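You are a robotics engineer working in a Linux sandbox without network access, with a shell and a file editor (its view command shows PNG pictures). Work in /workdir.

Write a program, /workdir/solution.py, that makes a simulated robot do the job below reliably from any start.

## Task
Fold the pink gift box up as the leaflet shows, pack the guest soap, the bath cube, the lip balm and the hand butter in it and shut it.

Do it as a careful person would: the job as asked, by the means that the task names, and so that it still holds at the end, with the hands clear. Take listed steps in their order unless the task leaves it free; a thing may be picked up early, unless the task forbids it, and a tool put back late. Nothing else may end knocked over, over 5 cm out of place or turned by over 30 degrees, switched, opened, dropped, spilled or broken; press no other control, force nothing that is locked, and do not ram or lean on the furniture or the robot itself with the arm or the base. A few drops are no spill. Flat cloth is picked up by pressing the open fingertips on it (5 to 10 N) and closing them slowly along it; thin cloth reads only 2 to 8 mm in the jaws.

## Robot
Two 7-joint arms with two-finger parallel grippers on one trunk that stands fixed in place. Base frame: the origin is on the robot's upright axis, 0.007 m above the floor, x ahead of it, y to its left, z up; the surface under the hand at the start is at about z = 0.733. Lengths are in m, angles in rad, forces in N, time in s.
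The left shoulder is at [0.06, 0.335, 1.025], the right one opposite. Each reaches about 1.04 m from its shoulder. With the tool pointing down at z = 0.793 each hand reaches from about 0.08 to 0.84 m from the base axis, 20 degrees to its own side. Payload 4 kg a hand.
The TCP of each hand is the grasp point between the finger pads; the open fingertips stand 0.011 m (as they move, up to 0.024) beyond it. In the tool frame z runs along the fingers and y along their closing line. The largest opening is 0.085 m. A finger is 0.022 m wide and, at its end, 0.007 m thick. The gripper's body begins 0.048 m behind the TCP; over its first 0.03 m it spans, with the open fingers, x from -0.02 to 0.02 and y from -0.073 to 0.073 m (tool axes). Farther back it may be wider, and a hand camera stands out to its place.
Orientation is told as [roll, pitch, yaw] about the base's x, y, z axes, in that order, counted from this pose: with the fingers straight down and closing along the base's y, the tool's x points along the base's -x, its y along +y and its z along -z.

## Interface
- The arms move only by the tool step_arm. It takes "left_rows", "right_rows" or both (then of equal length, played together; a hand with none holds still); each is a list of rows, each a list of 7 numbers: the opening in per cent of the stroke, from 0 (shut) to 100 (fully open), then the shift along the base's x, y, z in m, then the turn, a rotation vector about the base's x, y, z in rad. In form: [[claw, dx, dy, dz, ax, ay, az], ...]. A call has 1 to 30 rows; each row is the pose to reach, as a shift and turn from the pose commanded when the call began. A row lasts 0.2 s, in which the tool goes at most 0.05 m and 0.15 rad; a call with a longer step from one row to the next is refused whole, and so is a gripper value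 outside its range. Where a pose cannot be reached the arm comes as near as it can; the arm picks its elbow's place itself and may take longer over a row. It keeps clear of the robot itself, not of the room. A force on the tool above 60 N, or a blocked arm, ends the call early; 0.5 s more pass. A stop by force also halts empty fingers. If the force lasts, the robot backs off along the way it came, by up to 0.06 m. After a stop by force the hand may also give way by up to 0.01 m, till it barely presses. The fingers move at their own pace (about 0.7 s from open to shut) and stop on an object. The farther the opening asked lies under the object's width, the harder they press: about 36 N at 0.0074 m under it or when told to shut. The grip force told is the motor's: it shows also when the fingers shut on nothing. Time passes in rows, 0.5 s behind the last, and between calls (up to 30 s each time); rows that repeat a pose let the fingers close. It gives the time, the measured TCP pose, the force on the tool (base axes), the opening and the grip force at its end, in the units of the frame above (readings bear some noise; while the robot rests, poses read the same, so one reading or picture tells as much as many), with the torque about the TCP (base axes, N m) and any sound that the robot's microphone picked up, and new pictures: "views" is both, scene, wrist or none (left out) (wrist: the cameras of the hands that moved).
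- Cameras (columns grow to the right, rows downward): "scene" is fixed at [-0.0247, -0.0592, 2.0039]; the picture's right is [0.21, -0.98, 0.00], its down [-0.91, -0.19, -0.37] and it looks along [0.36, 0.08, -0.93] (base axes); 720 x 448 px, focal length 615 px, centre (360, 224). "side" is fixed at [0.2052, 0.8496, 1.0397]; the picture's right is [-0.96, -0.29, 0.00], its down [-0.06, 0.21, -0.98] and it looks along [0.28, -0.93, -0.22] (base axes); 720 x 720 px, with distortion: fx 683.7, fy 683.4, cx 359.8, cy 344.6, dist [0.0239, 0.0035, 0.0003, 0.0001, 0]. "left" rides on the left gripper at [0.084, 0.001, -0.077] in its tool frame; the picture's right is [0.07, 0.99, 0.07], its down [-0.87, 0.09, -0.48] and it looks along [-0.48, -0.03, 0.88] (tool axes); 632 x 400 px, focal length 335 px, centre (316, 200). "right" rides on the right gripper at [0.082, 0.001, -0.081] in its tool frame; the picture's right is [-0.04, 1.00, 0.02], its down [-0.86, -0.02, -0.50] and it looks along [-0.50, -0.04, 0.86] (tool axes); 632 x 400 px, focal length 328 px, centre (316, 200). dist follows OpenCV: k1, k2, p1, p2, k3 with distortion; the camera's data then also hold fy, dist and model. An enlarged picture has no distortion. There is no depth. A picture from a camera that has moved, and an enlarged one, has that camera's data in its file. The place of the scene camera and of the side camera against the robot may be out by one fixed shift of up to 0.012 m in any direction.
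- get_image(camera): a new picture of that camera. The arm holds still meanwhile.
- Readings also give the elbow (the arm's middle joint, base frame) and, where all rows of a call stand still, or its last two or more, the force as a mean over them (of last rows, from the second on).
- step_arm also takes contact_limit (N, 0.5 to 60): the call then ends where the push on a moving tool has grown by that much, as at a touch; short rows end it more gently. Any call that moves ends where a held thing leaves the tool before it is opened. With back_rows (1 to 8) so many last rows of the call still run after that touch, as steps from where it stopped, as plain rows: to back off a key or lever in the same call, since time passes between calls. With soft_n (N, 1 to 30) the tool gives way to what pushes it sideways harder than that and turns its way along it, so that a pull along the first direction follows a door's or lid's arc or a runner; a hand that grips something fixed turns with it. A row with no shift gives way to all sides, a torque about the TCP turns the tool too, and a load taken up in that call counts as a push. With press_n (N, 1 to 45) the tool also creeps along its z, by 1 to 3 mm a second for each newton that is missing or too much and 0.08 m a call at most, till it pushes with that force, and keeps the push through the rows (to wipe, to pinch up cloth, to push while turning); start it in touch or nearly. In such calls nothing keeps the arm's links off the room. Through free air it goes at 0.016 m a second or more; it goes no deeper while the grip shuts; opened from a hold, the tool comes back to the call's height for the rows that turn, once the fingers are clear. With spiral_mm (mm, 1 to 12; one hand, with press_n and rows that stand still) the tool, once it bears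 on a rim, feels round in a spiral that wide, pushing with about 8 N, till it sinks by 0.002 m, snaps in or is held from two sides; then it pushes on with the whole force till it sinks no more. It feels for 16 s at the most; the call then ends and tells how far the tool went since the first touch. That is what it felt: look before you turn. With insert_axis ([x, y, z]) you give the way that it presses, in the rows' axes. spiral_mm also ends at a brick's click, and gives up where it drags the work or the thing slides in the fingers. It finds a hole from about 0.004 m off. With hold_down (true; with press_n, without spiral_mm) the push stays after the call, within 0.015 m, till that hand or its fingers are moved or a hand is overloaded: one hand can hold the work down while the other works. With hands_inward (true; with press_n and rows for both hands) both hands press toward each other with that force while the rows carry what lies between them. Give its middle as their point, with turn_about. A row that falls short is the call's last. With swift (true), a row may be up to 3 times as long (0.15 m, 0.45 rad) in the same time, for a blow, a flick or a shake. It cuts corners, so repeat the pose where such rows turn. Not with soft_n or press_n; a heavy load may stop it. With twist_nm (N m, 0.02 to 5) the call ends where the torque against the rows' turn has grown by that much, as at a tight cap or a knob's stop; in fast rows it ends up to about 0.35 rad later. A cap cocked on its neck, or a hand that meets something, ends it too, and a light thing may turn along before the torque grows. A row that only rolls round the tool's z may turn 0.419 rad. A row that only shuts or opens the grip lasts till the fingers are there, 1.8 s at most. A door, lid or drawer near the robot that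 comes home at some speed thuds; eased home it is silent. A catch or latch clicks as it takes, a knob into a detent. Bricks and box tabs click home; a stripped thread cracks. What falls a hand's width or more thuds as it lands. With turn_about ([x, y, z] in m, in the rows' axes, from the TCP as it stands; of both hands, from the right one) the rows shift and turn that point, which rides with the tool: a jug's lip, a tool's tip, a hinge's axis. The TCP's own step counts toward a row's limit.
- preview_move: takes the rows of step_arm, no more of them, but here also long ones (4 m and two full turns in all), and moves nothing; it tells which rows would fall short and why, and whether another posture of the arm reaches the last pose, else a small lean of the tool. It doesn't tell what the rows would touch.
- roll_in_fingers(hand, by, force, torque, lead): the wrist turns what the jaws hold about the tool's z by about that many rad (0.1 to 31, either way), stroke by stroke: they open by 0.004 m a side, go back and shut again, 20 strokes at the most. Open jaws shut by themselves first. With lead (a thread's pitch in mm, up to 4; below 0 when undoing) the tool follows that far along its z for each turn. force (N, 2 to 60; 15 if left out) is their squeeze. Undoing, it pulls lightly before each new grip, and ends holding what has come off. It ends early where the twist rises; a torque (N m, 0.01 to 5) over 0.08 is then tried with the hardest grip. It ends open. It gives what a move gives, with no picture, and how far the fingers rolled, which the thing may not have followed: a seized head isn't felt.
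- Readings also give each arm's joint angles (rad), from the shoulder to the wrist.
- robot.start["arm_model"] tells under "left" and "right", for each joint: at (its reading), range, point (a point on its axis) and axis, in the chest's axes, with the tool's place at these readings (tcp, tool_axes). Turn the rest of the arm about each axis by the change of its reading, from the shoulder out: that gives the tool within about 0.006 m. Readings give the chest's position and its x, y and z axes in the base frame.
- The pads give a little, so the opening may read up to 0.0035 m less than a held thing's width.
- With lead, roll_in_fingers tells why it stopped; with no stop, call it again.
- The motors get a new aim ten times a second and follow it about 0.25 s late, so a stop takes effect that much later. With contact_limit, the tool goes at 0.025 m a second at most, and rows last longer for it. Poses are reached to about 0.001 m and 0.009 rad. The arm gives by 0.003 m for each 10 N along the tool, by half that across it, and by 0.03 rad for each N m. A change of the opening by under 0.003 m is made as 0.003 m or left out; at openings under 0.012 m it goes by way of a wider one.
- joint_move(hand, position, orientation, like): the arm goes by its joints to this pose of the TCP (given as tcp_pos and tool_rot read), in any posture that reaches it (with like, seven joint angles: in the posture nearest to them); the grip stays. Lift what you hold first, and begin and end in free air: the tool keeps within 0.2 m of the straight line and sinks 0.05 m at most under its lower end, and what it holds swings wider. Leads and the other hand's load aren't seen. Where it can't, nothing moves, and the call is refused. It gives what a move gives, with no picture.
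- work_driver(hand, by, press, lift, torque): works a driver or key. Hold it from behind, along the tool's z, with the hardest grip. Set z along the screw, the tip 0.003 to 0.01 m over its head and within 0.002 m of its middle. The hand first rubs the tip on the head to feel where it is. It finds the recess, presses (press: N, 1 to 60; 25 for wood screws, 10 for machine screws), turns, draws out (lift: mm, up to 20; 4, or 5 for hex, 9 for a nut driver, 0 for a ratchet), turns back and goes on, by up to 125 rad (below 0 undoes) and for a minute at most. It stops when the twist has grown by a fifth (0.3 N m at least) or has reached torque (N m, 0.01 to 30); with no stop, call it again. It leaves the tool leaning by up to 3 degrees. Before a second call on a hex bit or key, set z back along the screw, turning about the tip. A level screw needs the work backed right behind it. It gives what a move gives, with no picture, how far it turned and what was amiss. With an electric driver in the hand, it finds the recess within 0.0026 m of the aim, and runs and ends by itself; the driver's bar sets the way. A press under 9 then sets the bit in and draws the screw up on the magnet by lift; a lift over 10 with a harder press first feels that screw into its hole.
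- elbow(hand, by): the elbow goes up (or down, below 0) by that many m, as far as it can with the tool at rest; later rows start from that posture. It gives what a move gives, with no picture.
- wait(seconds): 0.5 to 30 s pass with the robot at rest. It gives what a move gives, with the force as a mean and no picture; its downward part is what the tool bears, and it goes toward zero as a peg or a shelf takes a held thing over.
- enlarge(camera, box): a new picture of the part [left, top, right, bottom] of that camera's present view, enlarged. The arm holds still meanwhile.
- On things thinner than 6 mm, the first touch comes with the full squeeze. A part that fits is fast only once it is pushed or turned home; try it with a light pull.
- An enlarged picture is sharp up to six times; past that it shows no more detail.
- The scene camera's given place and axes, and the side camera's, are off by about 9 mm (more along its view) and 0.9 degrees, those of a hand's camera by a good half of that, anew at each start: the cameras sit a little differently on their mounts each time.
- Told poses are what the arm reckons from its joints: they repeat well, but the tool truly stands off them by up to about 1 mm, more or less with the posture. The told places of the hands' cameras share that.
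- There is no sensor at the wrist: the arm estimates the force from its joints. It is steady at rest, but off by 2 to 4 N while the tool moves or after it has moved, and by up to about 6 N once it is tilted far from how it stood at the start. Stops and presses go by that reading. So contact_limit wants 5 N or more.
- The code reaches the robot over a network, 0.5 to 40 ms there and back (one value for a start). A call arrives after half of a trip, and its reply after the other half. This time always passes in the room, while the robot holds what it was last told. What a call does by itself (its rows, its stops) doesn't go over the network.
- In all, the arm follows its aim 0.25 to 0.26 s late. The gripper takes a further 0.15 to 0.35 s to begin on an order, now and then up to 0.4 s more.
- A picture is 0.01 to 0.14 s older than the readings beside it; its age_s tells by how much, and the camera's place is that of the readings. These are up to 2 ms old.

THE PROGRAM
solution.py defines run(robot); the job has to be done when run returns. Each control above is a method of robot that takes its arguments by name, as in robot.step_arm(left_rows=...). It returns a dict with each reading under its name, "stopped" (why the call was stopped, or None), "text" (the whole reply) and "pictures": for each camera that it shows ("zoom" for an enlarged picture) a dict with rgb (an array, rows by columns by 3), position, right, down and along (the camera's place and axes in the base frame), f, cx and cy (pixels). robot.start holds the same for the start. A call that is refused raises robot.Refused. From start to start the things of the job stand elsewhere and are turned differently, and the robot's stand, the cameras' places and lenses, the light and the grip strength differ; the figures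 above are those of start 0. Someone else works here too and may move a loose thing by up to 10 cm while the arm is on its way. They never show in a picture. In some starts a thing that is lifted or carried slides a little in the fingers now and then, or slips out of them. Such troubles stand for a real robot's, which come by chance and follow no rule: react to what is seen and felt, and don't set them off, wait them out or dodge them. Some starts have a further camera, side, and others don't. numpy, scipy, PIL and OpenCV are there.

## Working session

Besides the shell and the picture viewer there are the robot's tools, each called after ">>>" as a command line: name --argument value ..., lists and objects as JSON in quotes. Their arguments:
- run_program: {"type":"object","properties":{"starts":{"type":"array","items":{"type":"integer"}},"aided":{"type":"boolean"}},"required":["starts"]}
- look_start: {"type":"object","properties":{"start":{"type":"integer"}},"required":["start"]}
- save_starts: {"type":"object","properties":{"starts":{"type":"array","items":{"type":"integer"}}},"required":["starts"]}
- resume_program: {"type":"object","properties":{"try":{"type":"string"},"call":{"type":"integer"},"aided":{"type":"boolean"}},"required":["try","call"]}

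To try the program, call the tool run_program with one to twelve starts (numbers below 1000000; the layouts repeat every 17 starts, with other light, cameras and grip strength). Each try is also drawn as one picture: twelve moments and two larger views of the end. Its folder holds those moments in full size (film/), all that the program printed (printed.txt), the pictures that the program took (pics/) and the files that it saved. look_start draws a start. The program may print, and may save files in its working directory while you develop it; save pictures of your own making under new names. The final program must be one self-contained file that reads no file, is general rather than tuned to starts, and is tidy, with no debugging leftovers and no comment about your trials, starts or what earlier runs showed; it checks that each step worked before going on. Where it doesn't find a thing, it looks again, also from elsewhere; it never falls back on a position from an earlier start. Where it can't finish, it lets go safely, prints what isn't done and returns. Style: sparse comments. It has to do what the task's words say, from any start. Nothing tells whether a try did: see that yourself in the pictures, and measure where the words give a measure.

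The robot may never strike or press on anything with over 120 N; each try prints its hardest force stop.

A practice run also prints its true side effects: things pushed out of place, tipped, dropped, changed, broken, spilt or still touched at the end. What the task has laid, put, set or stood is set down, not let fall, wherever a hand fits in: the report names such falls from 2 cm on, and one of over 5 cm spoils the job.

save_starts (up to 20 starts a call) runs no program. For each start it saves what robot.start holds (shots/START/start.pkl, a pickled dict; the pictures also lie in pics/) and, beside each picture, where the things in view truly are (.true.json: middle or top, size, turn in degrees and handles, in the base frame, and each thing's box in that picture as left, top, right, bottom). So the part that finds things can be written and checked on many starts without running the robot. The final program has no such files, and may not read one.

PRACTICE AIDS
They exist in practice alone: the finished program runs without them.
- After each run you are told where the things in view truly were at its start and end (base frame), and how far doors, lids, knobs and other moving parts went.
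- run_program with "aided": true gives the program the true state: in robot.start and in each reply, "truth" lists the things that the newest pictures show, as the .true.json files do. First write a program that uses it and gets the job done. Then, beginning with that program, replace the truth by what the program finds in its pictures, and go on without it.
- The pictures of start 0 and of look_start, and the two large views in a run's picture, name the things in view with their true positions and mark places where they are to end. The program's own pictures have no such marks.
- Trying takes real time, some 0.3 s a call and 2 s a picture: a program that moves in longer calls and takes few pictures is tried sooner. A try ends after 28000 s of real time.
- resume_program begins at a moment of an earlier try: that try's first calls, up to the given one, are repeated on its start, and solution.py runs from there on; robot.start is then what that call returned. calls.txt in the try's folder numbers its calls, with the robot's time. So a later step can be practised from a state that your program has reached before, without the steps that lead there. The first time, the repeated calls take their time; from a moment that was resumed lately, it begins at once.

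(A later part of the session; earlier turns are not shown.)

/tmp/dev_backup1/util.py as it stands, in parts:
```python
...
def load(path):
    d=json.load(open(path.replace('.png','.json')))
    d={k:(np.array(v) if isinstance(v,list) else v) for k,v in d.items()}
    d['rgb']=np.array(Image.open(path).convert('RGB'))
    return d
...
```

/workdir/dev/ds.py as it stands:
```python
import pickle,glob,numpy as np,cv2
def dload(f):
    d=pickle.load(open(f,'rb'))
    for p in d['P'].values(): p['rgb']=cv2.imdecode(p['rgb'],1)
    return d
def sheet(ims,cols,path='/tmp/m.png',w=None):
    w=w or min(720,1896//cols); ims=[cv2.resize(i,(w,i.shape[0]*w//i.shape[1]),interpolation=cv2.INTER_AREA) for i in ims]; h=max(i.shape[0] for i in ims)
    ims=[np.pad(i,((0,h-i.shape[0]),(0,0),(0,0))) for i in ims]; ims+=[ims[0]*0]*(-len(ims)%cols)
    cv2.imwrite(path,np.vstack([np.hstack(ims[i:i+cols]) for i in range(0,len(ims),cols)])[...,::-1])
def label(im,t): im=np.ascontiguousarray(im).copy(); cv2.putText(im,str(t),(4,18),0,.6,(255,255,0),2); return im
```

>>> run_program --starts '[209,210,211,212,213]' --aided true

```text
start 209: the program ran to its end; ended at 910 s after 740 calls; force stops 0; side effects: gift soap was dropped, not set down; gift balm was dropped, not set down; guest soap was let fall 8 cm into its place; lip balm was let fall 7 cm into its place; picture: runs/048_start209/film.png
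truly, at the start (base frame, m): pink gift box middle [0.489, 0.091, 0.741], turned -42.0 degrees; guest soap middle [0.477, -0.267, 0.753], turned 9.0 degrees; pink gift box inside top [0.492, 0.094, 0.742], turned -42.0 degrees; bath cube middle [0.376, -0.353, 0.754], turned -150.0 degrees; lip balm middle [0.379, -0.269, 0.753], turned -85.0 degrees; hand butter middle [0.492, -0.328, 0.755], turned 161.0 degrees; gift tray middle [0.428, -0.3, 0.745], turned -85.0 degrees; pink gift box front wall middle [0.434, 0.03, 0.741], turned to 0.0 degrees (shut 90.0, open 0.0); pink gift box left front ear middle [0.352, 0.104, 0.741], turned to -0.0 degrees (shut 90.0, open 0.0); pink gift box left outer wall middle [0.4, 0.171, 0.741], turned to -0.0 degrees (shut 90.0, open 0.0); pink gift box back wall middle [0.545, 0.153, 0.741], turned to -0.0 degrees (shut 90.0, open 0.0); pink gift box left wall top middle [0.375, 0.193, 0.741], turned to 0.0 degrees (shut 90.0, open 0.0); pink gift box right front ear middle [0.518, -0.044, 0.741], turned to -0.0 degrees (shut 90.0, open 0.0); pink gift box right outer wall middle [0.579, 0.011, 0.741], turned to -0.0 degrees (shut 90.0, open 0.0); pink gift box left back ear middle [0.461, 0.226, 0.741], turned to 0.0 degrees (shut 90.0, open 0.0); pink gift box left inner wall middle [0.352, 0.214, 0.741], turned to 0.0 degrees (shut 90.0, open 0.0)
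truly, at the end (base frame, m): pink gift box middle [0.448, 0.154, 0.741], turned -78.0 degrees; guest soap middle [0.427, 0.143, 0.752], turned -76.0 degrees; pink gift box inside top [0.452, 0.155, 0.742], turned -78.0 degrees; bath cube middle [0.44, 0.092, 0.758], turned -172.0 degrees; lip balm middle [0.478, -0.043, 0.749], turned 13.0 degrees; hand butter middle [0.492, -0.328, 0.755], turned 161.0 degrees; pink gift box left lid wing middle [0.467, 0.261, 0.85], turned to 0.1 degrees (shut 90.0, open 0.0); pink gift box right lid wing middle [0.509, 0.064, 0.85], turned to -0.3 degrees (shut 90.0, open 0.0); pink gift box left wall top middle [0.43, 0.24, 0.799], turned to 90.8 degrees (shut 90.0, open 0.0); pink gift box right wall top middle [0.466, 0.068, 0.799], turned to 86.1 degrees (shut 90.0, open 0.0); pink gift box tuck flap middle [0.492, 0.163, 0.92], turned to -54.5 degrees (shut 90.0, open 0.0); pink gift box left back ear middle [0.46, 0.246, 0.768], turned to 89.5 degrees (shut 90.0, open 0.0); pink gift box left outer wall middle [0.43, 0.243, 0.77], turned to 89.5 degrees (shut 90.0, open 0.0); pink gift box right outer wall middle [0.467, 0.065, 0.77], turned to 89.5 degrees (shut 90.0, open 0.0); pink gift box left inner wall middle [0.431, 0.236, 0.77], turned to 88.5 degrees (shut 90.0, open 0.0); pink gift box right inner wall middle [0.466, 0.072, 0.771], turned to 93.2 degrees (shut 90.0, open 0.0)
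truly, parts that move: pink gift box front wall turns from 90 (shut) to 0 (open) degrees: 0 at the start, 0 to 145.6 on the way, 90.1 at the end; pink gift box left front ear turns from 90 (shut) to 0 (open) degrees: -0 at the start, -25.9 to 158.3 on the way, 89.5 at the end; pink gift box left outer wall turns from 90 (shut) to 0 (open) degrees: -0 at the start, -0 to 90.4 on the way, 89.5 at the end; pink gift box back wall turns from 90 (shut) to 0 (open) degrees: -0 at the start, -0 to 151.2 on the way, 90.5 at the end; pink gift box left wall top turns from 90 (shut) to 0 (open) degrees: 0 at the start, 0 to 98.1 on the way, 90.8 at the end; pink gift box right front ear turns from 90 (shut) to 0 (open) degrees: -0 at the start, -25.9 to 157.1 on the way, 89.5 at the end; pink gift box right outer wall turns from 90 (shut) to 0 (open) degrees: -0 at the start, -0 to 90.5 on the way, 89.5 at the end; pink gift box left back ear turns from 90 (shut) to 0 (open) degrees: 0 at the start, -37.7 to 153.3 on the way, 89.5 at the end
427.3 FAILED ['run', 'run', 'pack', 'put'] dropped
478.5 FAILED ['run', 'run', 'pack', 'put'] dropped
528.4 FAILED ['hover'] an arm was stopped: stopped in row 8 (right hand): the held thing left the tool; the commanded pose is now the
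666.8 FAILED ['run', 'run', 'pack', 'pick'] the bath cube could not be gripped
781.4 FAILED ['run', 'run', 'pack', 'put'] dropped
817.2 FAILED ['run', 'pack', 'pick', 'find_gift'] the lip balm was not found
854.1 FAILED ['run', 'pack', 'pick', 'find_gift'] the lip balm was not found
889.4 FAILED ['run', 'pack', 'pick', 'find_gift'] the lip balm was not found
910.1 FAILED ['<module>', 'run', 'run', 'pack'] the lip balm did not get into the box
Not done: packing the lip balm, packing the hand butter, shutting the box (the lip balm did not get into the box).

start 210: the program ran to its end; ended at 594 s after 448 calls; force stops 0; side effects: none; picture: runs/048_start210/film.png
truly, at the start (base frame, m): pink gift box middle [0.412, 0.363, 0.749], turned -58.0 degrees; guest soap middle [0.44, -0.006, 0.762], turned 6.0 degrees; pink gift box inside top [0.415, 0.365, 0.751], turned -58.0 degrees; bath cube middle [0.345, -0.067, 0.764], turned -94.0 degrees; lip balm middle [0.347, -0.004, 0.761], turned -88.0 degrees; hand butter middle [0.437, -0.066, 0.763], turned -88.0 degrees; pink gift box left back ear middle [0.422, 0.5, 0.749], turned to 0.0 degrees (shut 90.0, open 0.0); gift tray middle [0.392, -0.034, 0.754], turned -88.0 degrees; pink gift box back wall middle [0.482, 0.407, 0.749], turned to -0.0 degrees (shut 90.0, open 0.0); pink gift box left outer wall middle [0.348, 0.465, 0.749], turned to -0.0 degrees (shut 90.0, open 0.0); pink gift box left lid wing middle [0.498, 0.536, 0.749], turned to 0.0 degrees (shut 90.0, open 0.0); pink gift box left wall top middle [0.331, 0.492, 0.749], turned to 0.0 degrees (shut 90.0, open 0.0); pink gift box lid middle [0.551, 0.45, 0.749], turned to -0.0 degrees (shut 90.0, open 0.0); pink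 gift box left inner wall middle [0.314, 0.519, 0.749], turned to 0.0 degrees (shut 90.0, open 0.0); pink gift box left front ear middle [0.284, 0.414, 0.749], turned to -0.0 degrees (shut 90.0, open 0.0); pink gift box front wall middle [0.342, 0.319, 0.749], turned to 0.0 degrees (shut 90.0, open 0.0)
truly, at the end (base frame, m): pink gift box middle [0.301, 0.192, 0.749], turned -54.0 degrees; guest soap middle [0.408, 0.132, 0.774], turned 18.0 degrees; pink gift box inside top [0.304, 0.194, 0.751], turned -54.0 degrees; bath cube middle [0.345, -0.067, 0.764], turned -94.0 degrees; lip balm middle [0.347, -0.004, 0.761], turned -88.0 degrees; hand butter middle [0.437, -0.066, 0.763], turned -88.0 degrees; pink gift box right lid wing middle [0.404, 0.142, 0.86], turned to -3.1 degrees (shut 90.0, open 0.0); pink gift box right wall top middle [0.353, 0.12, 0.807], turned to 87.9 degrees (shut 90.0, open 0.0); pink gift box right outer wall middle [0.355, 0.118, 0.778], turned to 89.5 degrees (shut 90.0, open 0.0); pink gift box right inner wall middle [0.35, 0.124, 0.779], turned to 91.4 degrees (shut 90.0, open 0.0); pink gift box right front ear middle [0.328, 0.103, 0.777], turned to 89.5 degrees (shut 90.0, open 0.0); pink gift box right back ear middle [0.377, 0.138, 0.776], turned to 89.5 degrees (shut 90.0, open 0.0); pink gift box tuck flap middle [0.355, 0.231, 0.933], turned to -33.8 degrees (shut 90.0, open 0.0); gift tray middle [0.392, -0.034, 0.754], turned -88.0 degrees; pink gift box lid middle [0.344, 0.223, 0.86], turned to -0.4 degrees (shut 90.0, open 0.0); pink gift box left lid wing middle [0.285, 0.304, 0.86], turned to 0.1 degrees (shut 90.0, open 0.0)
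truly, parts that move: pink gift box left back ear turns from 90 (shut) to 0 (open) degrees: 0 at the start, -28.9 to 154.7 on the way, 89.5 at the end; pink gift box back wall turns from 90 (shut) to 0 (open) degrees: -0 at the start, -0 to 149.1 on the way, 90.8 at the end; pink gift box left outer wall turns from 90 (shut) to 0 (open) degrees: -0 at the start, -0.1 to 90.4 on the way, 89.6 at the end; pink gift box left lid wing turns from 90 (shut) to 0 (open) degrees: 0 at the start, 0 to 0.1 on the way, 0.1 at the end; pink gift box left wall top turns from 90 (shut) to 0 (open) degrees: 0 at the start, 0 to 96.2 on the way, 82 at the end; pink gift box lid turns from 90 (shut) to 0 (open) degrees: -0 at the start, -0.4 to 9.2 on the way, -0.4 at the end; pink gift box left inner wall turns from 90 (shut) to 0 (open) degrees: 0 at the start, 0 to 110 on the way, 97.2 at the end; pink gift box left front ear turns from 90 (shut) to 0 (open) degrees: -0 at the start, -25.1 to 159.1 on the way, 89.5 at the end
433.6 FAILED ['run', 'run', 'pack', 'put'] dropped
491.7 FAILED ['run', 'pack', 'pick', 'find_gift'] the guest soap was not found
532.8 FAILED ['run', 'pack', 'pick', 'find_gift'] the guest soap was not found
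573.1 FAILED ['run', 'pack', 'pick', 'find_gift'] the guest soap was not found
594.0 FAILED ['<module>', 'run', 'run', 'pack'] the guest soap did not get into the box
Not done: packing the guest soap, packing the bath cube, packing the lip balm, packing the hand butter, shutting the box (the guest soap did not get into the box).

start 211: the program ran to its end; ended at 791 s after 644 calls; force stops 0; side effects: gift balm was dropped, not set down; lip balm was let fall 6 cm into its place; picture: runs/048_start211/film.png
truly, at the start (base frame, m): pink gift box middle [0.441, 0.19, 0.735], turned -94.0 degrees; guest soap middle [0.48, -0.123, 0.747], turned 8.0 degrees; pink gift box inside top [0.445, 0.189, 0.736], turned -94.0 degrees; bath cube middle [0.388, -0.188, 0.748], turned -92.0 degrees; lip balm middle [0.388, -0.123, 0.747], turned -86.0 degrees; hand butter middle [0.479, -0.184, 0.749], turned -86.0 degrees; gift tray middle [0.434, -0.153, 0.74], turned -86.0 degrees; pink gift box front wall middle [0.358, 0.195, 0.735], turned to 0.0 degrees (shut 90.0, open 0.0); pink gift box back wall middle [0.524, 0.184, 0.735], turned to -0.0 degrees (shut 90.0, open 0.0); pink gift box right outer wall middle [0.433, 0.07, 0.735], turned to -0.0 degrees (shut 90.0, open 0.0); pink gift box right front ear middle [0.353, 0.084, 0.735], turned to -0.0 degrees (shut 90.0, open 0.0); pink gift box right back ear middle [0.515, 0.074, 0.735], turned to 0.0 degrees (shut 90.0, open 0.0); pink gift box right wall top middle [0.431, 0.037, 0.735], turned to 0.0 degrees (shut 90.0, open 0.0); pink gift box left outer wall middle [0.448, 0.309, 0.735], turned to -0.0 degrees (shut 90.0, open 0.0); pink gift box left front ear middle [0.366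, 0.305, 0.735], turned to -0.0 degrees (shut 90.0, open 0.0); pink gift box left back ear middle [0.529, 0.295, 0.735], turned to 0.0 degrees (shut 90.0, open 0.0)
truly, at the end (base frame, m): pink gift box middle [0.44, 0.19, 0.735], turned -88.0 degrees; guest soap middle [0.462, 0.155, 0.746], turned -90.0 degrees; pink gift box inside top [0.444, 0.19, 0.736], turned -88.0 degrees; bath cube middle [0.419, 0.153, 0.747], turned 90.0 degrees; lip balm middle [0.433, 0.053, 0.753], turned 4.0 degrees; hand butter middle [0.479, -0.184, 0.749], turned -86.0 degrees; pink gift box left lid wing middle [0.492, 0.292, 0.846], turned to 0.1 degrees (shut 90.0, open 0.0); pink gift box right lid wing middle [0.499, 0.091, 0.846], turned to -0.4 degrees (shut 90.0, open 0.0); pink gift box left wall top middle [0.437, 0.277, 0.793], turned to 92.9 degrees (shut 90.0, open 0.0); pink gift box right wall top middle [0.443, 0.102, 0.793], turned to 89.2 degrees (shut 90.0, open 0.0); pink gift box left outer wall middle [0.437, 0.281, 0.764], turned to 89.5 degrees (shut 90.0, open 0.0); pink gift box right outer wall middle [0.443, 0.099, 0.764], turned to 89.5 degrees (shut 90.0, open 0.0); pink gift box left inner wall middle [0.437, 0.274, 0.764], turned to 86.4 degrees (shut 90.0, open 0.0); pink gift box left front ear middle [0.407, 0.276, 0.762], turned to 89.5 degrees (shut 90.0, open 0.0); pink gift box right inner wall middle [0.443, 0.106, 0.765], turned to 90.1 degrees (shut 90.0, open 0.0); pink gift box right front ear middle [0.413, 0.101, 0.762], turned to 89.5 degrees (shut 90.0, open 0.0)
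truly, parts that move: pink gift box front wall turns from 90 (shut) to 0 (open) degrees: 0 at the start, 0 to 147.3 on the way, 90.1 at the end; pink gift box back wall turns from 90 (shut) to 0 (open) degrees: -0 at the start, -0 to 153.3 on the way, 89.5 at the end; pink gift box right outer wall turns from 90 (shut) to 0 (open) degrees: -0 at the start, -0 to 90.4 on the way, 89.5 at the end; pink gift box right front ear turns from 90 (shut) to 0 (open) degrees: -0 at the start, -29.2 to 158.6 on the way, 89.5 at the end; pink gift box right back ear turns from 90 (shut) to 0 (open) degrees: 0 at the start, -47.4 to 158.1 on the way, 89.5 at the end; pink gift box right wall top turns from 90 (shut) to 0 (open) degrees: 0 at the start, -0.1 to 98.2 on the way, 89.2 at the end; pink gift box left outer wall turns from 90 (shut) to 0 (open) degrees: -0 at the start, -0.1 to 90.4 on the way, 89.5 at the end; pink gift box left front ear turns from 90 (shut) to 0 (open) degrees: -0 at the start, -29.2 to 158.4 on the way, 89.5 at the end
407.0 FAILED ['run', 'run', 'pack', 'put'] dropped
536.2 FAILED ['run', 'run', 'pack', 'put'] dropped
619.8 FAILED ['run', 'run', 'pack', 'put'] dropped
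672.1 FAILED ['run', 'pack', 'pick', 'find_gift'] the lip balm was not found
720.7 FAILED ['run', 'pack', 'pick', 'find_gift'] the lip balm was not found
772.3 FAILED ['run', 'pack', 'pick', 'find_gift'] the lip balm was not found
790.8 FAILED ['<module>', 'run', 'run', 'pack'] the lip balm did not get into the box
Not done: packing the lip balm, packing the hand butter, shutting the box (the lip balm did not get into the box).

start 212: the program ran to its end; ended at 551 s after 384 calls; force stops 0; side effects: none; picture: runs/048_start212/film.png
truly, at the start (base frame, m): pink gift box middle [0.416, 0.238, 0.751], turned -68.0 degrees; guest soap middle [0.511, -0.062, 0.763], turned 7.0 degrees; pink gift box inside top [0.42, 0.24, 0.752], turned -68.0 degrees; bath cube middle [0.419, -0.13, 0.765], turned -93.0 degrees; lip balm middle [0.42, -0.061, 0.762], turned -87.0 degrees; hand butter middle [0.51, -0.127, 0.764], turned -87.0 degrees; gift tray middle [0.465, -0.093, 0.755], turned -87.0 degrees; pink gift box right outer wall middle [0.462, 0.127, 0.751], turned to -0.0 degrees (shut 90.0, open 0.0); pink gift box front wall middle [0.34, 0.207, 0.751], turned to 0.0 degrees (shut 90.0, open 0.0); pink gift box right front ear middle [0.383, 0.104, 0.751], turned to -0.0 degrees (shut 90.0, open 0.0); pink gift box right wall top middle [0.474, 0.097, 0.751], turned to 0.0 degrees (shut 90.0, open 0.0); pink gift box back wall middle [0.493, 0.27, 0.751], turned to -0.0 degrees (shut 90.0, open 0.0); pink gift box right back ear middle [0.534, 0.166, 0.751], turned to 0.0 degrees (shut 90.0, open 0.0); pink gift box right inner wall middle [0.486, 0.068, 0.751], turned to 0.0 degrees (shut 90.0, open 0.0); pink gift box left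 outer wall middle [0.371, 0.349, 0.751], turned to -0.0 degrees (shut 90.0, open 0.0); pink gift box left front ear middle [0.299, 0.31, 0.751], turned to -0.0 degrees (shut 90.0, open 0.0)
truly, at the end (base frame, m): pink gift box middle [0.428, 0.41, 0.751], turned -132.0 degrees; guest soap middle [0.467, 0.211, 0.759], turned 84.0 degrees; pink gift box inside top [0.431, 0.407, 0.752], turned -132.0 degrees; bath cube middle [0.324, 0.308, 0.761], turned -132.0 degrees; lip balm middle [0.42, -0.061, 0.762], turned -87.0 degrees; hand butter middle [0.51, -0.127, 0.764], turned -87.0 degrees; pink gift box right lid wing middle [0.4, 0.301, 0.862], turned to 1.4 degrees (shut 90.0, open 0.0); pink gift box right wall top middle [0.37, 0.345, 0.809], turned to 86.7 degrees (shut 90.0, open 0.0); pink gift box left wall top middle [0.487, 0.475, 0.809], turned to 91.0 degrees (shut 90.0, open 0.0); pink gift box left lid wing middle [0.534, 0.45, 0.862], turned to 0.1 degrees (shut 90.0, open 0.0); pink gift box right outer wall middle [0.367, 0.342, 0.78], turned to 89.5 degrees (shut 90.0, open 0.0); pink gift box right front ear middle [0.347, 0.365, 0.779], turned to 89.5 degrees (shut 90.0, open 0.0); pink gift box right inner wall middle [0.372, 0.348, 0.781], turned to 92.6 degrees (shut 90.0, open 0.0); pink gift box left front ear middle [0.464, 0.496, 0.779], turned to 89.5 degrees (shut 90.0, open 0.0); pink gift box right back ear middle [0.392, 0.325, 0.778], turned to 89.5 degrees (shut 90.0, open 0.0); pink gift box tuck flap middle [0.466, 0.376, 0.939], turned to -0.0 degrees (shut 90.0, open 0.0)
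truly, parts that move: pink gift box right outer wall turns from 90 (shut) to 0 (open) degrees: -0 at the start, -0 to 90.5 on the way, 89.5 at the end; pink gift box front wall turns from 90 (shut) to 0 (open) degrees: 0 at the start, 0 to 145.3 on the way, 89.8 at the end; pink gift box right front ear turns from 90 (shut) to 0 (open) degrees: -0 at the start, -24.9 to 158.1 on the way, 89.5 at the end; pink gift box right wall top turns from 90 (shut) to 0 (open) degrees: 0 at the start, 0 to 98.6 on the way, 86.7 at the end; pink gift box back wall turns from 90 (shut) to 0 (open) degrees: -0 at the start, -0 to 149.3 on the way, 90.5 at the end; pink gift box right back ear turns from 90 (shut) to 0 (open) degrees: 0 at the start, -28.7 to 156.7 on the way, 89.5 at the end; pink gift box right inner wall turns from 90 (shut) to 0 (open) degrees: 0 at the start, 0 to 103.5 on the way, 92.6 at the end; pink gift box left outer wall turns from 90 (shut) to 0 (open) degrees: -0 at the start, -0 to 90.1 on the way, 89.5 at the end
416.2 FAILED ['run', 'run', 'pack', 'put'] dropped
523.0 FAILED ['put'] an arm was stopped: out of reach
544.1 FAILED ['packed'] an arm was stopped: out of reach
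550.6 FAILED ['let_go', 'move', 'move', 'call'] a move was refused: row 1 steps farther than a row can; nothing moved
Not done: packing the bath cube, packing the lip balm, packing the hand butter, shutting the box (an arm was stopped: out of reach).

start 213: the program ran to its end; ended at 998 s after 701 calls; force stops 0; side effects: gift cube was dropped, not set down; gift butter was dropped, not set down; bath cube was let fall 8 cm into its place; hand butter was let fall 8 cm into its place; picture: runs/048_start213/film.png
truly, at the start (base frame, m): pink gift box middle [0.396, 0.293, 0.744], turned -102.0 degrees; guest soap middle [0.421, -0.048, 0.756], turned -2.0 degrees; pink gift box inside top [0.4, 0.292, 0.745], turned -102.0 degrees; bath cube middle [0.321, -0.1, 0.758], turned -102.0 degrees; lip balm middle [0.333, -0.033, 0.755], turned -96.0 degrees; hand butter middle [0.41, -0.111, 0.757], turned -96.0 degrees; gift tray middle [0.372, -0.071, 0.749], turned -96.0 degrees; pink gift box back wall middle [0.478, 0.276, 0.744], turned to -0.0 degrees (shut 90.0, open 0.0); pink gift box left back ear middle [0.499, 0.385, 0.744], turned to 0.0 degrees (shut 90.0, open 0.0); pink gift box lid middle [0.557, 0.259, 0.744], turned to -0.0 degrees (shut 90.0, open 0.0); pink gift box left outer wall middle [0.421, 0.41, 0.744], turned to -0.0 degrees (shut 90.0, open 0.0); pink gift box right back ear middle [0.453, 0.167, 0.744], turned to 0.0 degrees (shut 90.0, open 0.0); pink gift box front wall middle [0.315, 0.31, 0.744], turned to 0.0 degrees (shut 90.0, open 0.0); pink gift box left lid wing middle [0.578, 0.358, 0.744], turned to 0.0 degrees (shut 90.0, open 0.0); pink gift box left wall top middle [0.427, 0.442, 0.744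], turned to 0.0 degrees (shut 90.0, open 0.0); pink gift box right outer wall middle [0.372, 0.175, 0.744], turned to -0.0 degrees (shut 90.0, open 0.0)
truly, at the end (base frame, m): pink gift box middle [0.379, 0.152, 0.744], turned -128.0 degrees; guest soap middle [0.378, 0.105, 0.755], turned 52.0 degrees; pink gift box inside top [0.382, 0.15, 0.745], turned -128.0 degrees; bath cube middle [0.335, 0.12, 0.757], turned -55.0 degrees; lip balm middle [0.387, 0.193, 0.754], turned 30.0 degrees; hand butter middle [0.413, 0.015, 0.76], turned 94.0 degrees; pink gift box left lid wing middle [0.427, 0.213, 0.825], turned to 97.3 degrees (shut 90.0, open 0.0); pink gift box right lid wing middle [0.332, 0.091, 0.825], turned to 95.3 degrees (shut 90.0, open 0.0); pink gift box left wall top middle [0.433, 0.222, 0.802], turned to 93.5 degrees (shut 90.0, open 0.0); pink gift box right wall top middle [0.325, 0.083, 0.802], turned to 87.6 degrees (shut 90.0, open 0.0); pink gift box left outer wall middle [0.435, 0.224, 0.773], turned to 89.5 degrees (shut 90.0, open 0.0); pink gift box left front ear middle [0.409, 0.24, 0.772], turned to 89.5 degrees (shut 90.0, open 0.0); pink gift box right back ear middle [0.349, 0.065, 0.771], turned to 89.5 degrees (shut 90.0, open 0.0); pink gift box left inner wall middle [0.431, 0.219, 0.773], turned to 85.8 degrees (shut 90.0, open 0.0); pink gift box right outer wall middle [0.323, 0.08, 0.773], turned to 89.5 degrees (shut 90.0, open 0.0); pink gift box right inner wall middle [0.328, 0.086, 0.774], turned to 91.7 degrees (shut 90.0, open 0.0)
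truly, parts that move: pink gift box back wall turns from 90 (shut) to 0 (open) degrees: -0 at the start, -0 to 147.6 on the way, 90.8 at the end; pink gift box left back ear turns from 90 (shut) to 0 (open) degrees: 0 at the start, -24.3 to 156.2 on the way, 89.5 at the end; pink gift box lid turns from 90 (shut) to 0 (open) degrees: -0 at the start, -1.7 to 73.9 on the way, 44.3 at the end; pink gift box left outer wall turns from 90 (shut) to 0 (open) degrees: -0 at the start, -0.1 to 90.4 on the way, 89.5 at the end; pink gift box right back ear turns from 90 (shut) to 0 (open) degrees: 0 at the start, -24.3 to 153.9 on the way, 89.5 at the end; pink gift box front wall turns from 90 (shut) to 0 (open) degrees: 0 at the start, 0 to 145.3 on the way, 89.4 at the end; pink gift box left lid wing turns from 90 (shut) to 0 (open) degrees: 0 at the start, 0 to 165.2 on the way, 97.3 at the end; pink gift box left wall top turns from 90 (shut) to 0 (open) degrees: 0 at the start, 0 to 99.1 on the way, 93.5 at the end
413.8 FAILED ['run', 'run', 'pack', 'put'] dropped
556.8 FAILED ['run', 'run', 'pack', 'put'] dropped
595.1 FAILED ['run', 'run', 'pack', 'put'] dropped
679.7 FAILED ['run', 'run', 'pack', 'put'] dropped
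872.2 FAILED ['shut', 'attempt', 'close_lid'] the lid does not stay shut
933.3 FAILED ['shut', 'attempt', 'close_lid'] the lid does not stay shut
997.6 FAILED ['attempt', 'close_lid'] an arm was stopped: out of reach
Not done: shutting the box (an arm was stopped: out of reach).
```

```bash
cd /workdir/dev && for s in 209 210 211 212 213; do echo == $s; grep "GIFT\|PACKED\|DROP" ../runs/048_start$s/log.txt | sed 's/\[0\.0.*//' | awk '!s[$3 $4 $5 $6 $7]++' | head -11 | cut -c1-100; done; cat > gv.py <<'E'
from ds import *
import sys,re
ims=[]
for a in sys.argv[1:]:
    r,t,fn=a.split(':')
    for f in sorted(glob.glob(f'../runs/{r}/d*.pkl')):
        d=pickle.load(open(f,'rb'))
        if d['r']['t']>float(t) and d['fn']==fn and 'right' in d['P']:
            d=dload(f); ims+=[label(p['rgb'],f'{r[-3:]} {f[-7:-4]} {c} {d["r"]["t"]}') for c,p in d['P'].items()]; break
sheet(ims,4)
E
python3 gv.py 048_start209:790:find_gift 048_start210:445:find_gift 048_start210:475:find_gift 048_start211:640:find_gift 048_start212:425:find_gift 048_start213:690:find_gift 048_start213:680:packed
```

```text
== 209
GIFT d33 guest soap [478 -265] 61x39 yaw -81 reach 189  [-1 -2] 
DROP guest soap 60
PACKED guest soap True [5 -19 13]
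GIFT d45 bath cube [377 -353] 33x32 yaw -59 reach 39  [-1 0] 
DROP bath cube 100
PACKED bath cube False [120 -12 11]
GIFT d53 bath cube [454 29] 32x31 yaw -88 reach 137  [-1 -3] 
GIFT d57 bath cube [454 29] 32x32 yaw -85 reach 140  [-1 -3] 
PACKED bath cube False [123 -16 11]
GIFT d65 bath cube [452 15] 32x32 yaw -51 reach 192  [1 11] 
GIFT d75 bath cube [452 14] 32x32 yaw -141 reach 123  [1 12] 
== 210
GIFT d33 guest soap [441 -5] 54x35 yaw -84 reach 175  [-1 -1] 
DROP guest soap 118
PACKED guest soap False [145 6 27]
GIFT d41 guest soap [397 170] 40x23 yaw -136 reach 43  [1 -1] 
PACKED guest soap False [111 50 27]
PACKED guest soap False [111 51 27]
== 211
GIFT d33 guest soap [480 -123] 54x35 yaw -82 reach 227  [0 -0] 
DROP guest soap 100
PACKED guest soap False [144 -10 10]
GIFT d41 guest soap [429 45] 53x35 yaw -179 reach 141  [0 -1] 
GIFT d52 guest soap [429 -25] 53x34 yaw 1 reach 181  [-0 -0] 
GIFT d55 guest soap [429 -25] 52x34 yaw -0 reach 181  [0 0] 
PACKED guest soap True [36 20 13]
GIFT d60 bath cube [388 -188] 37x36 yaw -92 reach 158  [0 0] 
DROP bath cube 135
PACKED bath cube False [135 -13 11]
GIFT d68 bath cube [430 56] 35x35 yaw -89 reach 130  [0 -1] 
== 212
GIFT d34 guest soap [511 -64] 58x35 yaw -83 reach 165  [0 2] 
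DROP guest soap 118
PACKED guest soap False [119 -13 99]
GIFT d42 guest soap [418 71] 58x38 yaw -185 reach 137  [5 58] 
GIFT d46 guest soap [418 71] 58x37 yaw -185 reach 136  [5 58] 
PACKED guest soap True [115 159 10]
GIFT d53 bath cube [419 -130] 35x35 yaw -93 reach 220  [-0 0] 
GIFT d57 bath cube [457 -100] 36x34 yaw -3 reach 156  [-0 -0] 
== 213
GIFT d33 guest soap [421 -49] 52x34 yaw -92 reach 213  [-0 1] 
DROP guest soap 118
PACKED guest soap False [117 -12 99]
GIFT d41 guest soap [373 103] 51x33 yaw -181 reach 141  [-16 47] 
GIFT d49 guest soap [373 103] 50x33 yaw -91 reach 122 CROSS [-16 47] 
GIFT d53 guest soap [348 56] 50x33 yaw -186 reach 198  [0 1] 
GIFT d57 guest soap [348 56] 51x33 yaw -186 reach 198  [0 1] 
PACKED guest soap True [36 25 14]
GIFT d61 bath cube [320 -100] 33x32 yaw -102 reach 176  [1 -0] 
DROP bath cube 60
PACKED bath cube True [55 -13 16]
```

View /tmp/m.png

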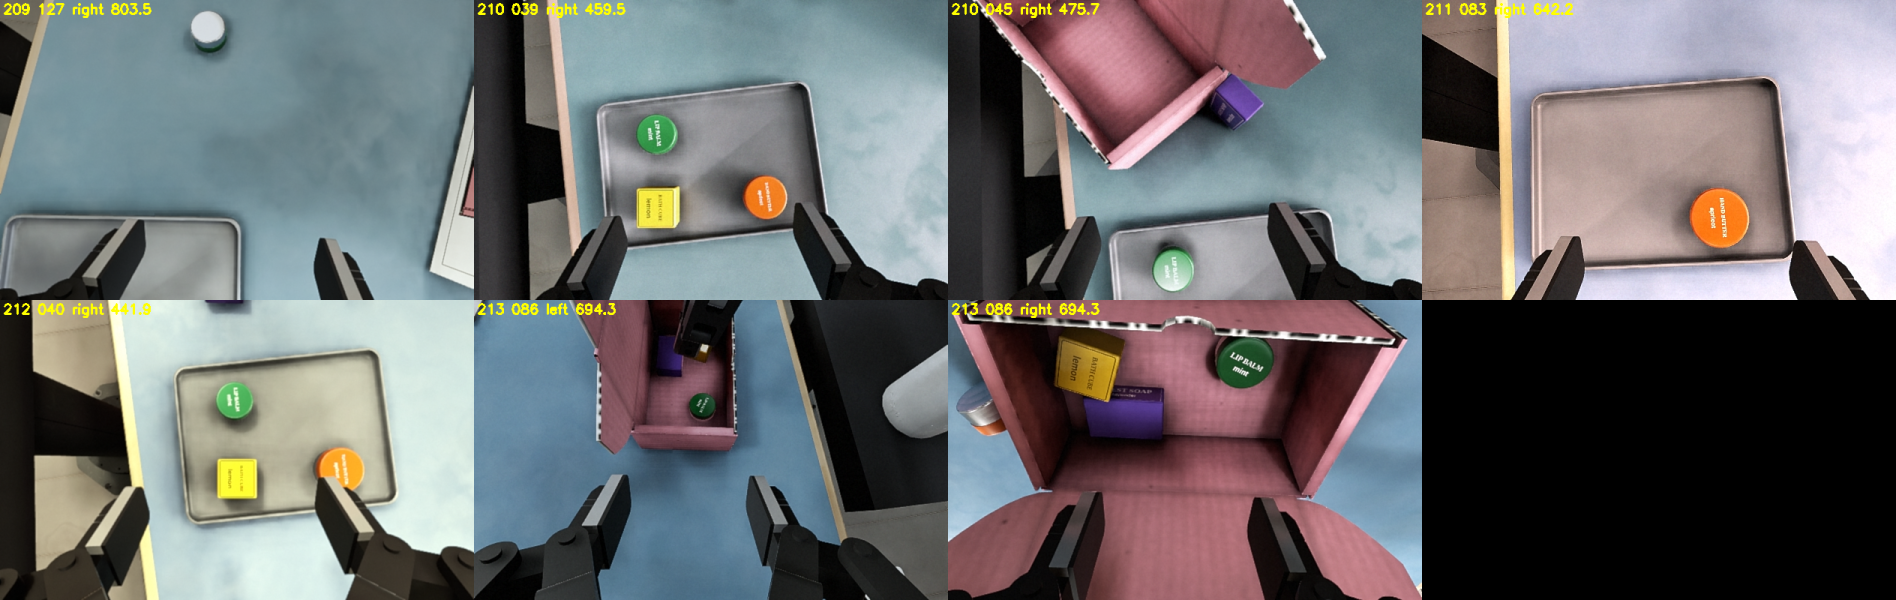

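```bash
cd /workdir/dev; wc -l *.py *.sh; cat a_base.py
```

```text
   234 a_base.py
   305 b_eyes.py
   737 c_job.py
    74 d_dev.py
    10 ds.py
    22 e1.py
    21 e2.py
    13 e3.py
    20 e4.py
    15 e5.py
     5 ed.py
    10 elb.py
    13 g1.py
    11 g2.py
    20 geo.py
     8 gt.py
    10 gv.py
    12 lay.py
    81 lib0.py
    12 lk.py
    17 mont.py
    14 ov.py
    30 pe.py
    13 qs.py
    12 rm.py
    14 roll.py
    18 rs.py
   131 sim.py
    17 sm.py
     8 st.py
    20 util.py
     2 fin.sh
     1 flt.sh
     2 last.sh
     3 mk.sh
     2 out.sh
  1937 total
"""Folds the pink gift box, packs the four gifts and shuts the lid.

Lengths are in mm and angles in degrees. The box frame has its origin on the table under the
middle of the box's floor, x along the box to the right, y toward the lid and z up.
"""
import re
from collections import namedtuple
from contextlib import suppress
from functools import partial
from itertools import product
from types import SimpleNamespace

import cv2
import numpy as np
from scipy.spatial.transform import Rotation

SIDE = {'left': -1, 'right': 1}
OTHER = {'left': 'right', 'right': 'left'}
SHOULDER = {'left': (60, 335, 1025), 'right': (60, -335, 1025)}
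CAMERAS = ('left', 'right', 'scene')
TOOL_DOWN = np.diag([-1., 1., -1.])
CARD = 3.0
TRAY_FLOOR = 4.5
Gift = namedtuple('Gift', 'hue hue_range saturation colour_heights area is_round place')
GIFTS = {
    'guest soap': Gift(270, 32, .27, (7, 24), 2000, False, (33, 22)),
    'bath cube': Gift(52, 24, .45, (7, 27), 1200, False, (36, -21)),
    'lip balm': Gift(128, 32, .3, (16, 22), 1000, True, (-37, -20)),
    'hand butter': Gift(26, 20, .5, (18, 26), 1150, True, (-37, 23)),
}
HARDEST_AIMS = (('right', -17, -10, 177, 30, 34), ('right', 241, -6, 45, 42, 0), ('right', 105, 237, 18, 55, 0),
                ('right', 30, -39, 113, 0, -7), ('right', 120, 15, 16, 40, -14), ('left', 120, 15, 16, 40, -14),
                ('left', 75, 18, 16, 15, -14), ('left', 160, 110, 130, 60, 0))
HAND_ROOM = ((10, -122), (50, -122), (240, -20), (240, 10), (-235, -6), (170, 268))
HAND_BULK = ((70, 90), (70, -90), (115, 180))
SIDE_CREASES = ('outer wall', 'wall top', 'inner wall')
WALL_FOOT = np.array([90.8, 1.5])


class Failed(Exception):
    pass


def check(condition, trouble):
    if not condition:
        raise Failed(trouble)


def vec(*a):
    return np.array(a, float)


def rot(x=0., y=0., z=0.):
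    return cv2.Rodrigues(np.radians(vec(x, y, z)))[0]


def polar(r, a):
    return r * vec(np.cos(np.radians(a)), np.sin(np.radians(a)))


def wrap(a, period=360):
    return (a + period / 2) % period - period / 2


def span(a, b, step):
    return np.linspace(a, b, int(np.ceil(abs(b - a) / step)) + 1)


def make_panels():
    """name: (parent, point on the crease, axis of the crease, outline on the flat blank)"""
    def whole(half):
        return half + [(-x, y) for x, y in half[::-1]]

    panels = {
        'floor': ('table', (0, 54), (-1, 0), whole([(90.8, -54), (90.8, 54)])),
        'front wall': ('floor', (0, -54), (-1, 0), whole([(4, -101.7), (9, -106), (10.5, -111.4),
                                                          (87.5, -111.4), (87.5, -54)])),
        'back wall': ('table', (0, 54), (1, 0), whole([(87.5, 54), (87.5, 112)])),
        'lid': ('back wall', (0, 112), (1, 0), whole([(79.5, 112), (79.5, 216.3)])),
        'tuck flap': ('lid', (0, 216.3), (1, 0), whole([(75, 216.3), (75, 247), (72, 257),
                                                        (63.5, 265.2), (53, 267.7)])),
    }
    ear = [(87.5, 56.5), (133, 56.5), (136.5, 60.5), (136.5, 94), (112, 107.5), (87.5, 110)]
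    wing = [(79.5, 114), (88, 115), (103.5, 124), (116.5, 139.5), (128, 158), (128, 192.5), (79.5, 209)]
    for side, s in SIDE.items():
        for name, parent, at, outline in (
                ('front ear', 'front wall', 87.5, [(x, -y) for x, y in ear[::-1]]),
                ('back ear', 'back wall', 87.5, ear),
                ('lid wing', 'lid', 79.5, wing),
                ('outer wall', 'floor', 90.8, [(90.8, -55), (148.7, -55.3), (148.7, 55.3), (90.8, 55)]),
                ('wall top', side + ' outer wall', 148.7, [(148.7, -51), (155.5, -51), (155.5, 51), (148.7, 51)]),
                ('inner wall', side + ' wall top', 155.5, [(155.5, -51), (210.7, -48), (210.7, 48), (155.5, 51)])):
            panels[f'{side} {name}'] = (parent, (s * at, 0), (0, -s), [(s * x, y) for x, y in outline[::s]])
    return panels


PANELS = make_panels()


def tip_offset(gap):
    """How far the fingertips stand beyond the TCP at this opening."""
    return np.sqrt(57.5 ** 2 - (gap / 2 - 5.7) ** 2) - 33


def finger_standoff(end, angle):
    """From the middle of the shut fingertips to the middle of a wall they touch; 180 is square on."""
    corners = ((6.5, 0), (13, 6)) if end > 0 else ((11, 0),)
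    return CARD / 2 + max(corner @ polar(1, 90 - angle) for corner in np.array(corners))


def tool_pose(aim):
    """An aim is fingertip x, y, z, lean of the wrist along x and y, yaw and gap, in the base frame."""
    axes = rot(-aim[4], aim[3]) @ rot(z=aim[5]) @ TOOL_DOWN
    return aim[:3] - axes[:, 2] * tip_offset(aim[6]), axes


def raised(aim, by):
    return aim + vec(0, 0, by, 0, 0, 0, 0)


def reach_margin(hand, aim):
    """Roughly how many mm the arm has to spare at this aim, before its elbow or wrist is at an end."""
    place, axes = tool_pose(aim)
    line = place - 309.5 * axes[:, 2] - SHOULDER[hand]
    length = np.linalg.norm(line)
    line /= length
    up = vec(0, 0, 1) - line[2] * line
    bend = np.arccos(np.clip((length ** 2 + 314.4 ** 2 - 420.8 ** 2) / (2 * length * 314.4), -1, 1))
    forearm = np.cos(bend) * line - np.sin(bend) * up / np.linalg.norm(up)
    return min(length - 245, 730 - length, 4 * (117 - np.degrees(np.arccos(forearm @ axes[:, 2]))))


def turn_between(a, b):
    return Rotation.from_matrix(b @ a.T).as_rotvec()


class Arms:
    def __init__(self, robot):
        self.robot = robot
        self.reading = robot.start
        self.aim = {h: self.measured(h, vec(0, 0, 0, 0, 0, 0, 85)) for h in SIDE}
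        self.clicks = 0

    def measured(self, hand, near=None):
        """The aim at which the hand stands, with the gap and the winding of the aim `near`."""
        near = self.aim[hand] if near is None else near
        turn = Rotation.from_euler('xyz', self.reading[hand + '_tool_rot']).as_matrix()
        up = turn[:, 2]
        lean = up[:2] * np.degrees(np.arccos(np.clip(up[2], -1, 1))) / max(np.hypot(*up[:2]), 1e-9)
        flat = rot(lean[1], -lean[0]) @ turn
        yaw = near[5] + wrap(np.degrees(np.arctan2(flat[1, 0], flat[0, 0])) - near[5])
        tip = 1000 * vec(*self.reading[hand + '_tcp_pos']) - up * tip_offset(near[6])
        return np.r_[tip, lean, yaw, near[6]]

    def gap(self, hand):
        return max(0., 1000 * self.reading[hand + '_finger_gap'])

    def force(self, hand):
        return vec(*self.reading[hand + '_wrist_force'])

    def grips(self, hand):
        return self.gap(hand) > 1.3 and self.reading[hand + '_gripper_force'] > 9

    def move(self, ways, step=45., hold=0, carrying=False, **options):
        """Leads each hand through its list of aims, at most `step` mm a row; tells what stopped it."""
        ways = {h: np.reshape(way, (-1, 7)) for h, way in ways.items()}
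        goals = [{h: way[min(i, len(way) - 1)] for h, way in ways.items()} for i in range(max(map(len, ways.values())))]
        goals += goals[-1:] * hold
        for _ in range(20):
            rows = self.rows_through(goals, step)[:30]
            for h in ways:
                rows = self.spare_elbow(h, rows)
            call = {}
            for h in ways:
                place, axes = tool_pose(self.aim[h])
                call[h + '_rows'] = [np.r_[goals[i][h][6] / .85, (tool_pose(row[h])[0] - place) / 1000,
                                           turn_between(axes, tool_pose(row[h])[1])].tolist() for i, row in rows]
            self.call('step_arm', **call, **options)
            stop, short = self.reading['stopped'], 'out of reach' in self.reading['text']
            ended = re.search(r'row (\d+)', stop or '')
            i, row = rows[min(int(ended[1]), len(rows)) - 1 if ended else -1]
            for h in ways:
                measured = self.measured(h, row[h])
                astray = np.linalg.norm((measured - row[h])[:3]) > 2.5 + 1.6 * np.linalg.norm(self.force(h))
                self.aim[h] = measured if stop or short or astray else row[h].copy()
            if short and max(np.linalg.norm((self.aim[h] - rows[-1][1][h])[:6]) for h in ways) > 5:
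                return 'out of reach'
            if stop and (carrying or 'left the tool' not in stop):
                return stop
            goals = goals[i + (row is goals[i] and not stop):]
            if not goals:
                return None
        return 'no headway'

    def rows_through(self, goals, step):
        rows, now = [], self.aim
        for i, goal in enumerate(goals):
            count = 1
            for h in goal:
                shift, turn = np.linalg.norm((goal[h] - now[h])[:6].reshape(2, 3), axis=1)
                reach = abs(tip_offset(goal[h][6]) - tip_offset(now[h][6]))
                count = max(count, shift / step, turn / 8.3, (shift + reach + .45 * turn) / 49)
            count = int(np.ceil(count - 1e-6))
            rows += [(i, {h: now[h] + (goal[h] - now[h]) * k / count for h in goal}) for k in range(1, count)]
            rows.append((i, goal))
            now = goal
        return rows

    def spare_elbow(self, hand, rows):
        """Long turns of the hand can sink the elbow to the table: lifts it, and keeps as many rows as are safe."""
        turns = [np.linalg.norm((row[hand] - self.aim[hand])[3:6]) for _, row in rows]
        if self.reading[hand + '_elbow'][2] < .98 and max(turns) > 15:
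            with suppress(Failed):
                self.call('elbow', hand=hand, by=.12)
        safe = max(20, 230 * (self.reading[hand + '_elbow'][2] - .85))
        return rows[:next((i for i, turn in enumerate(turns) if turn > safe), None)]

    def unwind(self, hand, aim):
        """Goes to the aim by the joints, into the posture with the elbow up and out."""
        place, axes = tool_pose(aim)
        angles = Rotation.from_matrix(axes @ TOOL_DOWN).as_euler('xyz')
        self.call('joint_move', hand=hand, position=(place / 1000).tolist(), orientation=angles.tolist(),
                  like=[-.5, .4, -.8, 1.7, .3, 1.3, 1.2])
        self.aim[hand] = self.measured(hand, aim)

    def wait(self, seconds):
        self.call('wait', seconds=seconds)

    def call(self, control, **arguments):
        try:
            self.reading = getattr(self.robot, control)(**arguments)
        except self.robot.Refused as refusal:
            raise Failed(f'a move was refused: {refusal}') from refusal
        self.clicks += sum(line.count('click') for line in self.reading['text'].splitlines() if 'heard' in line)
```

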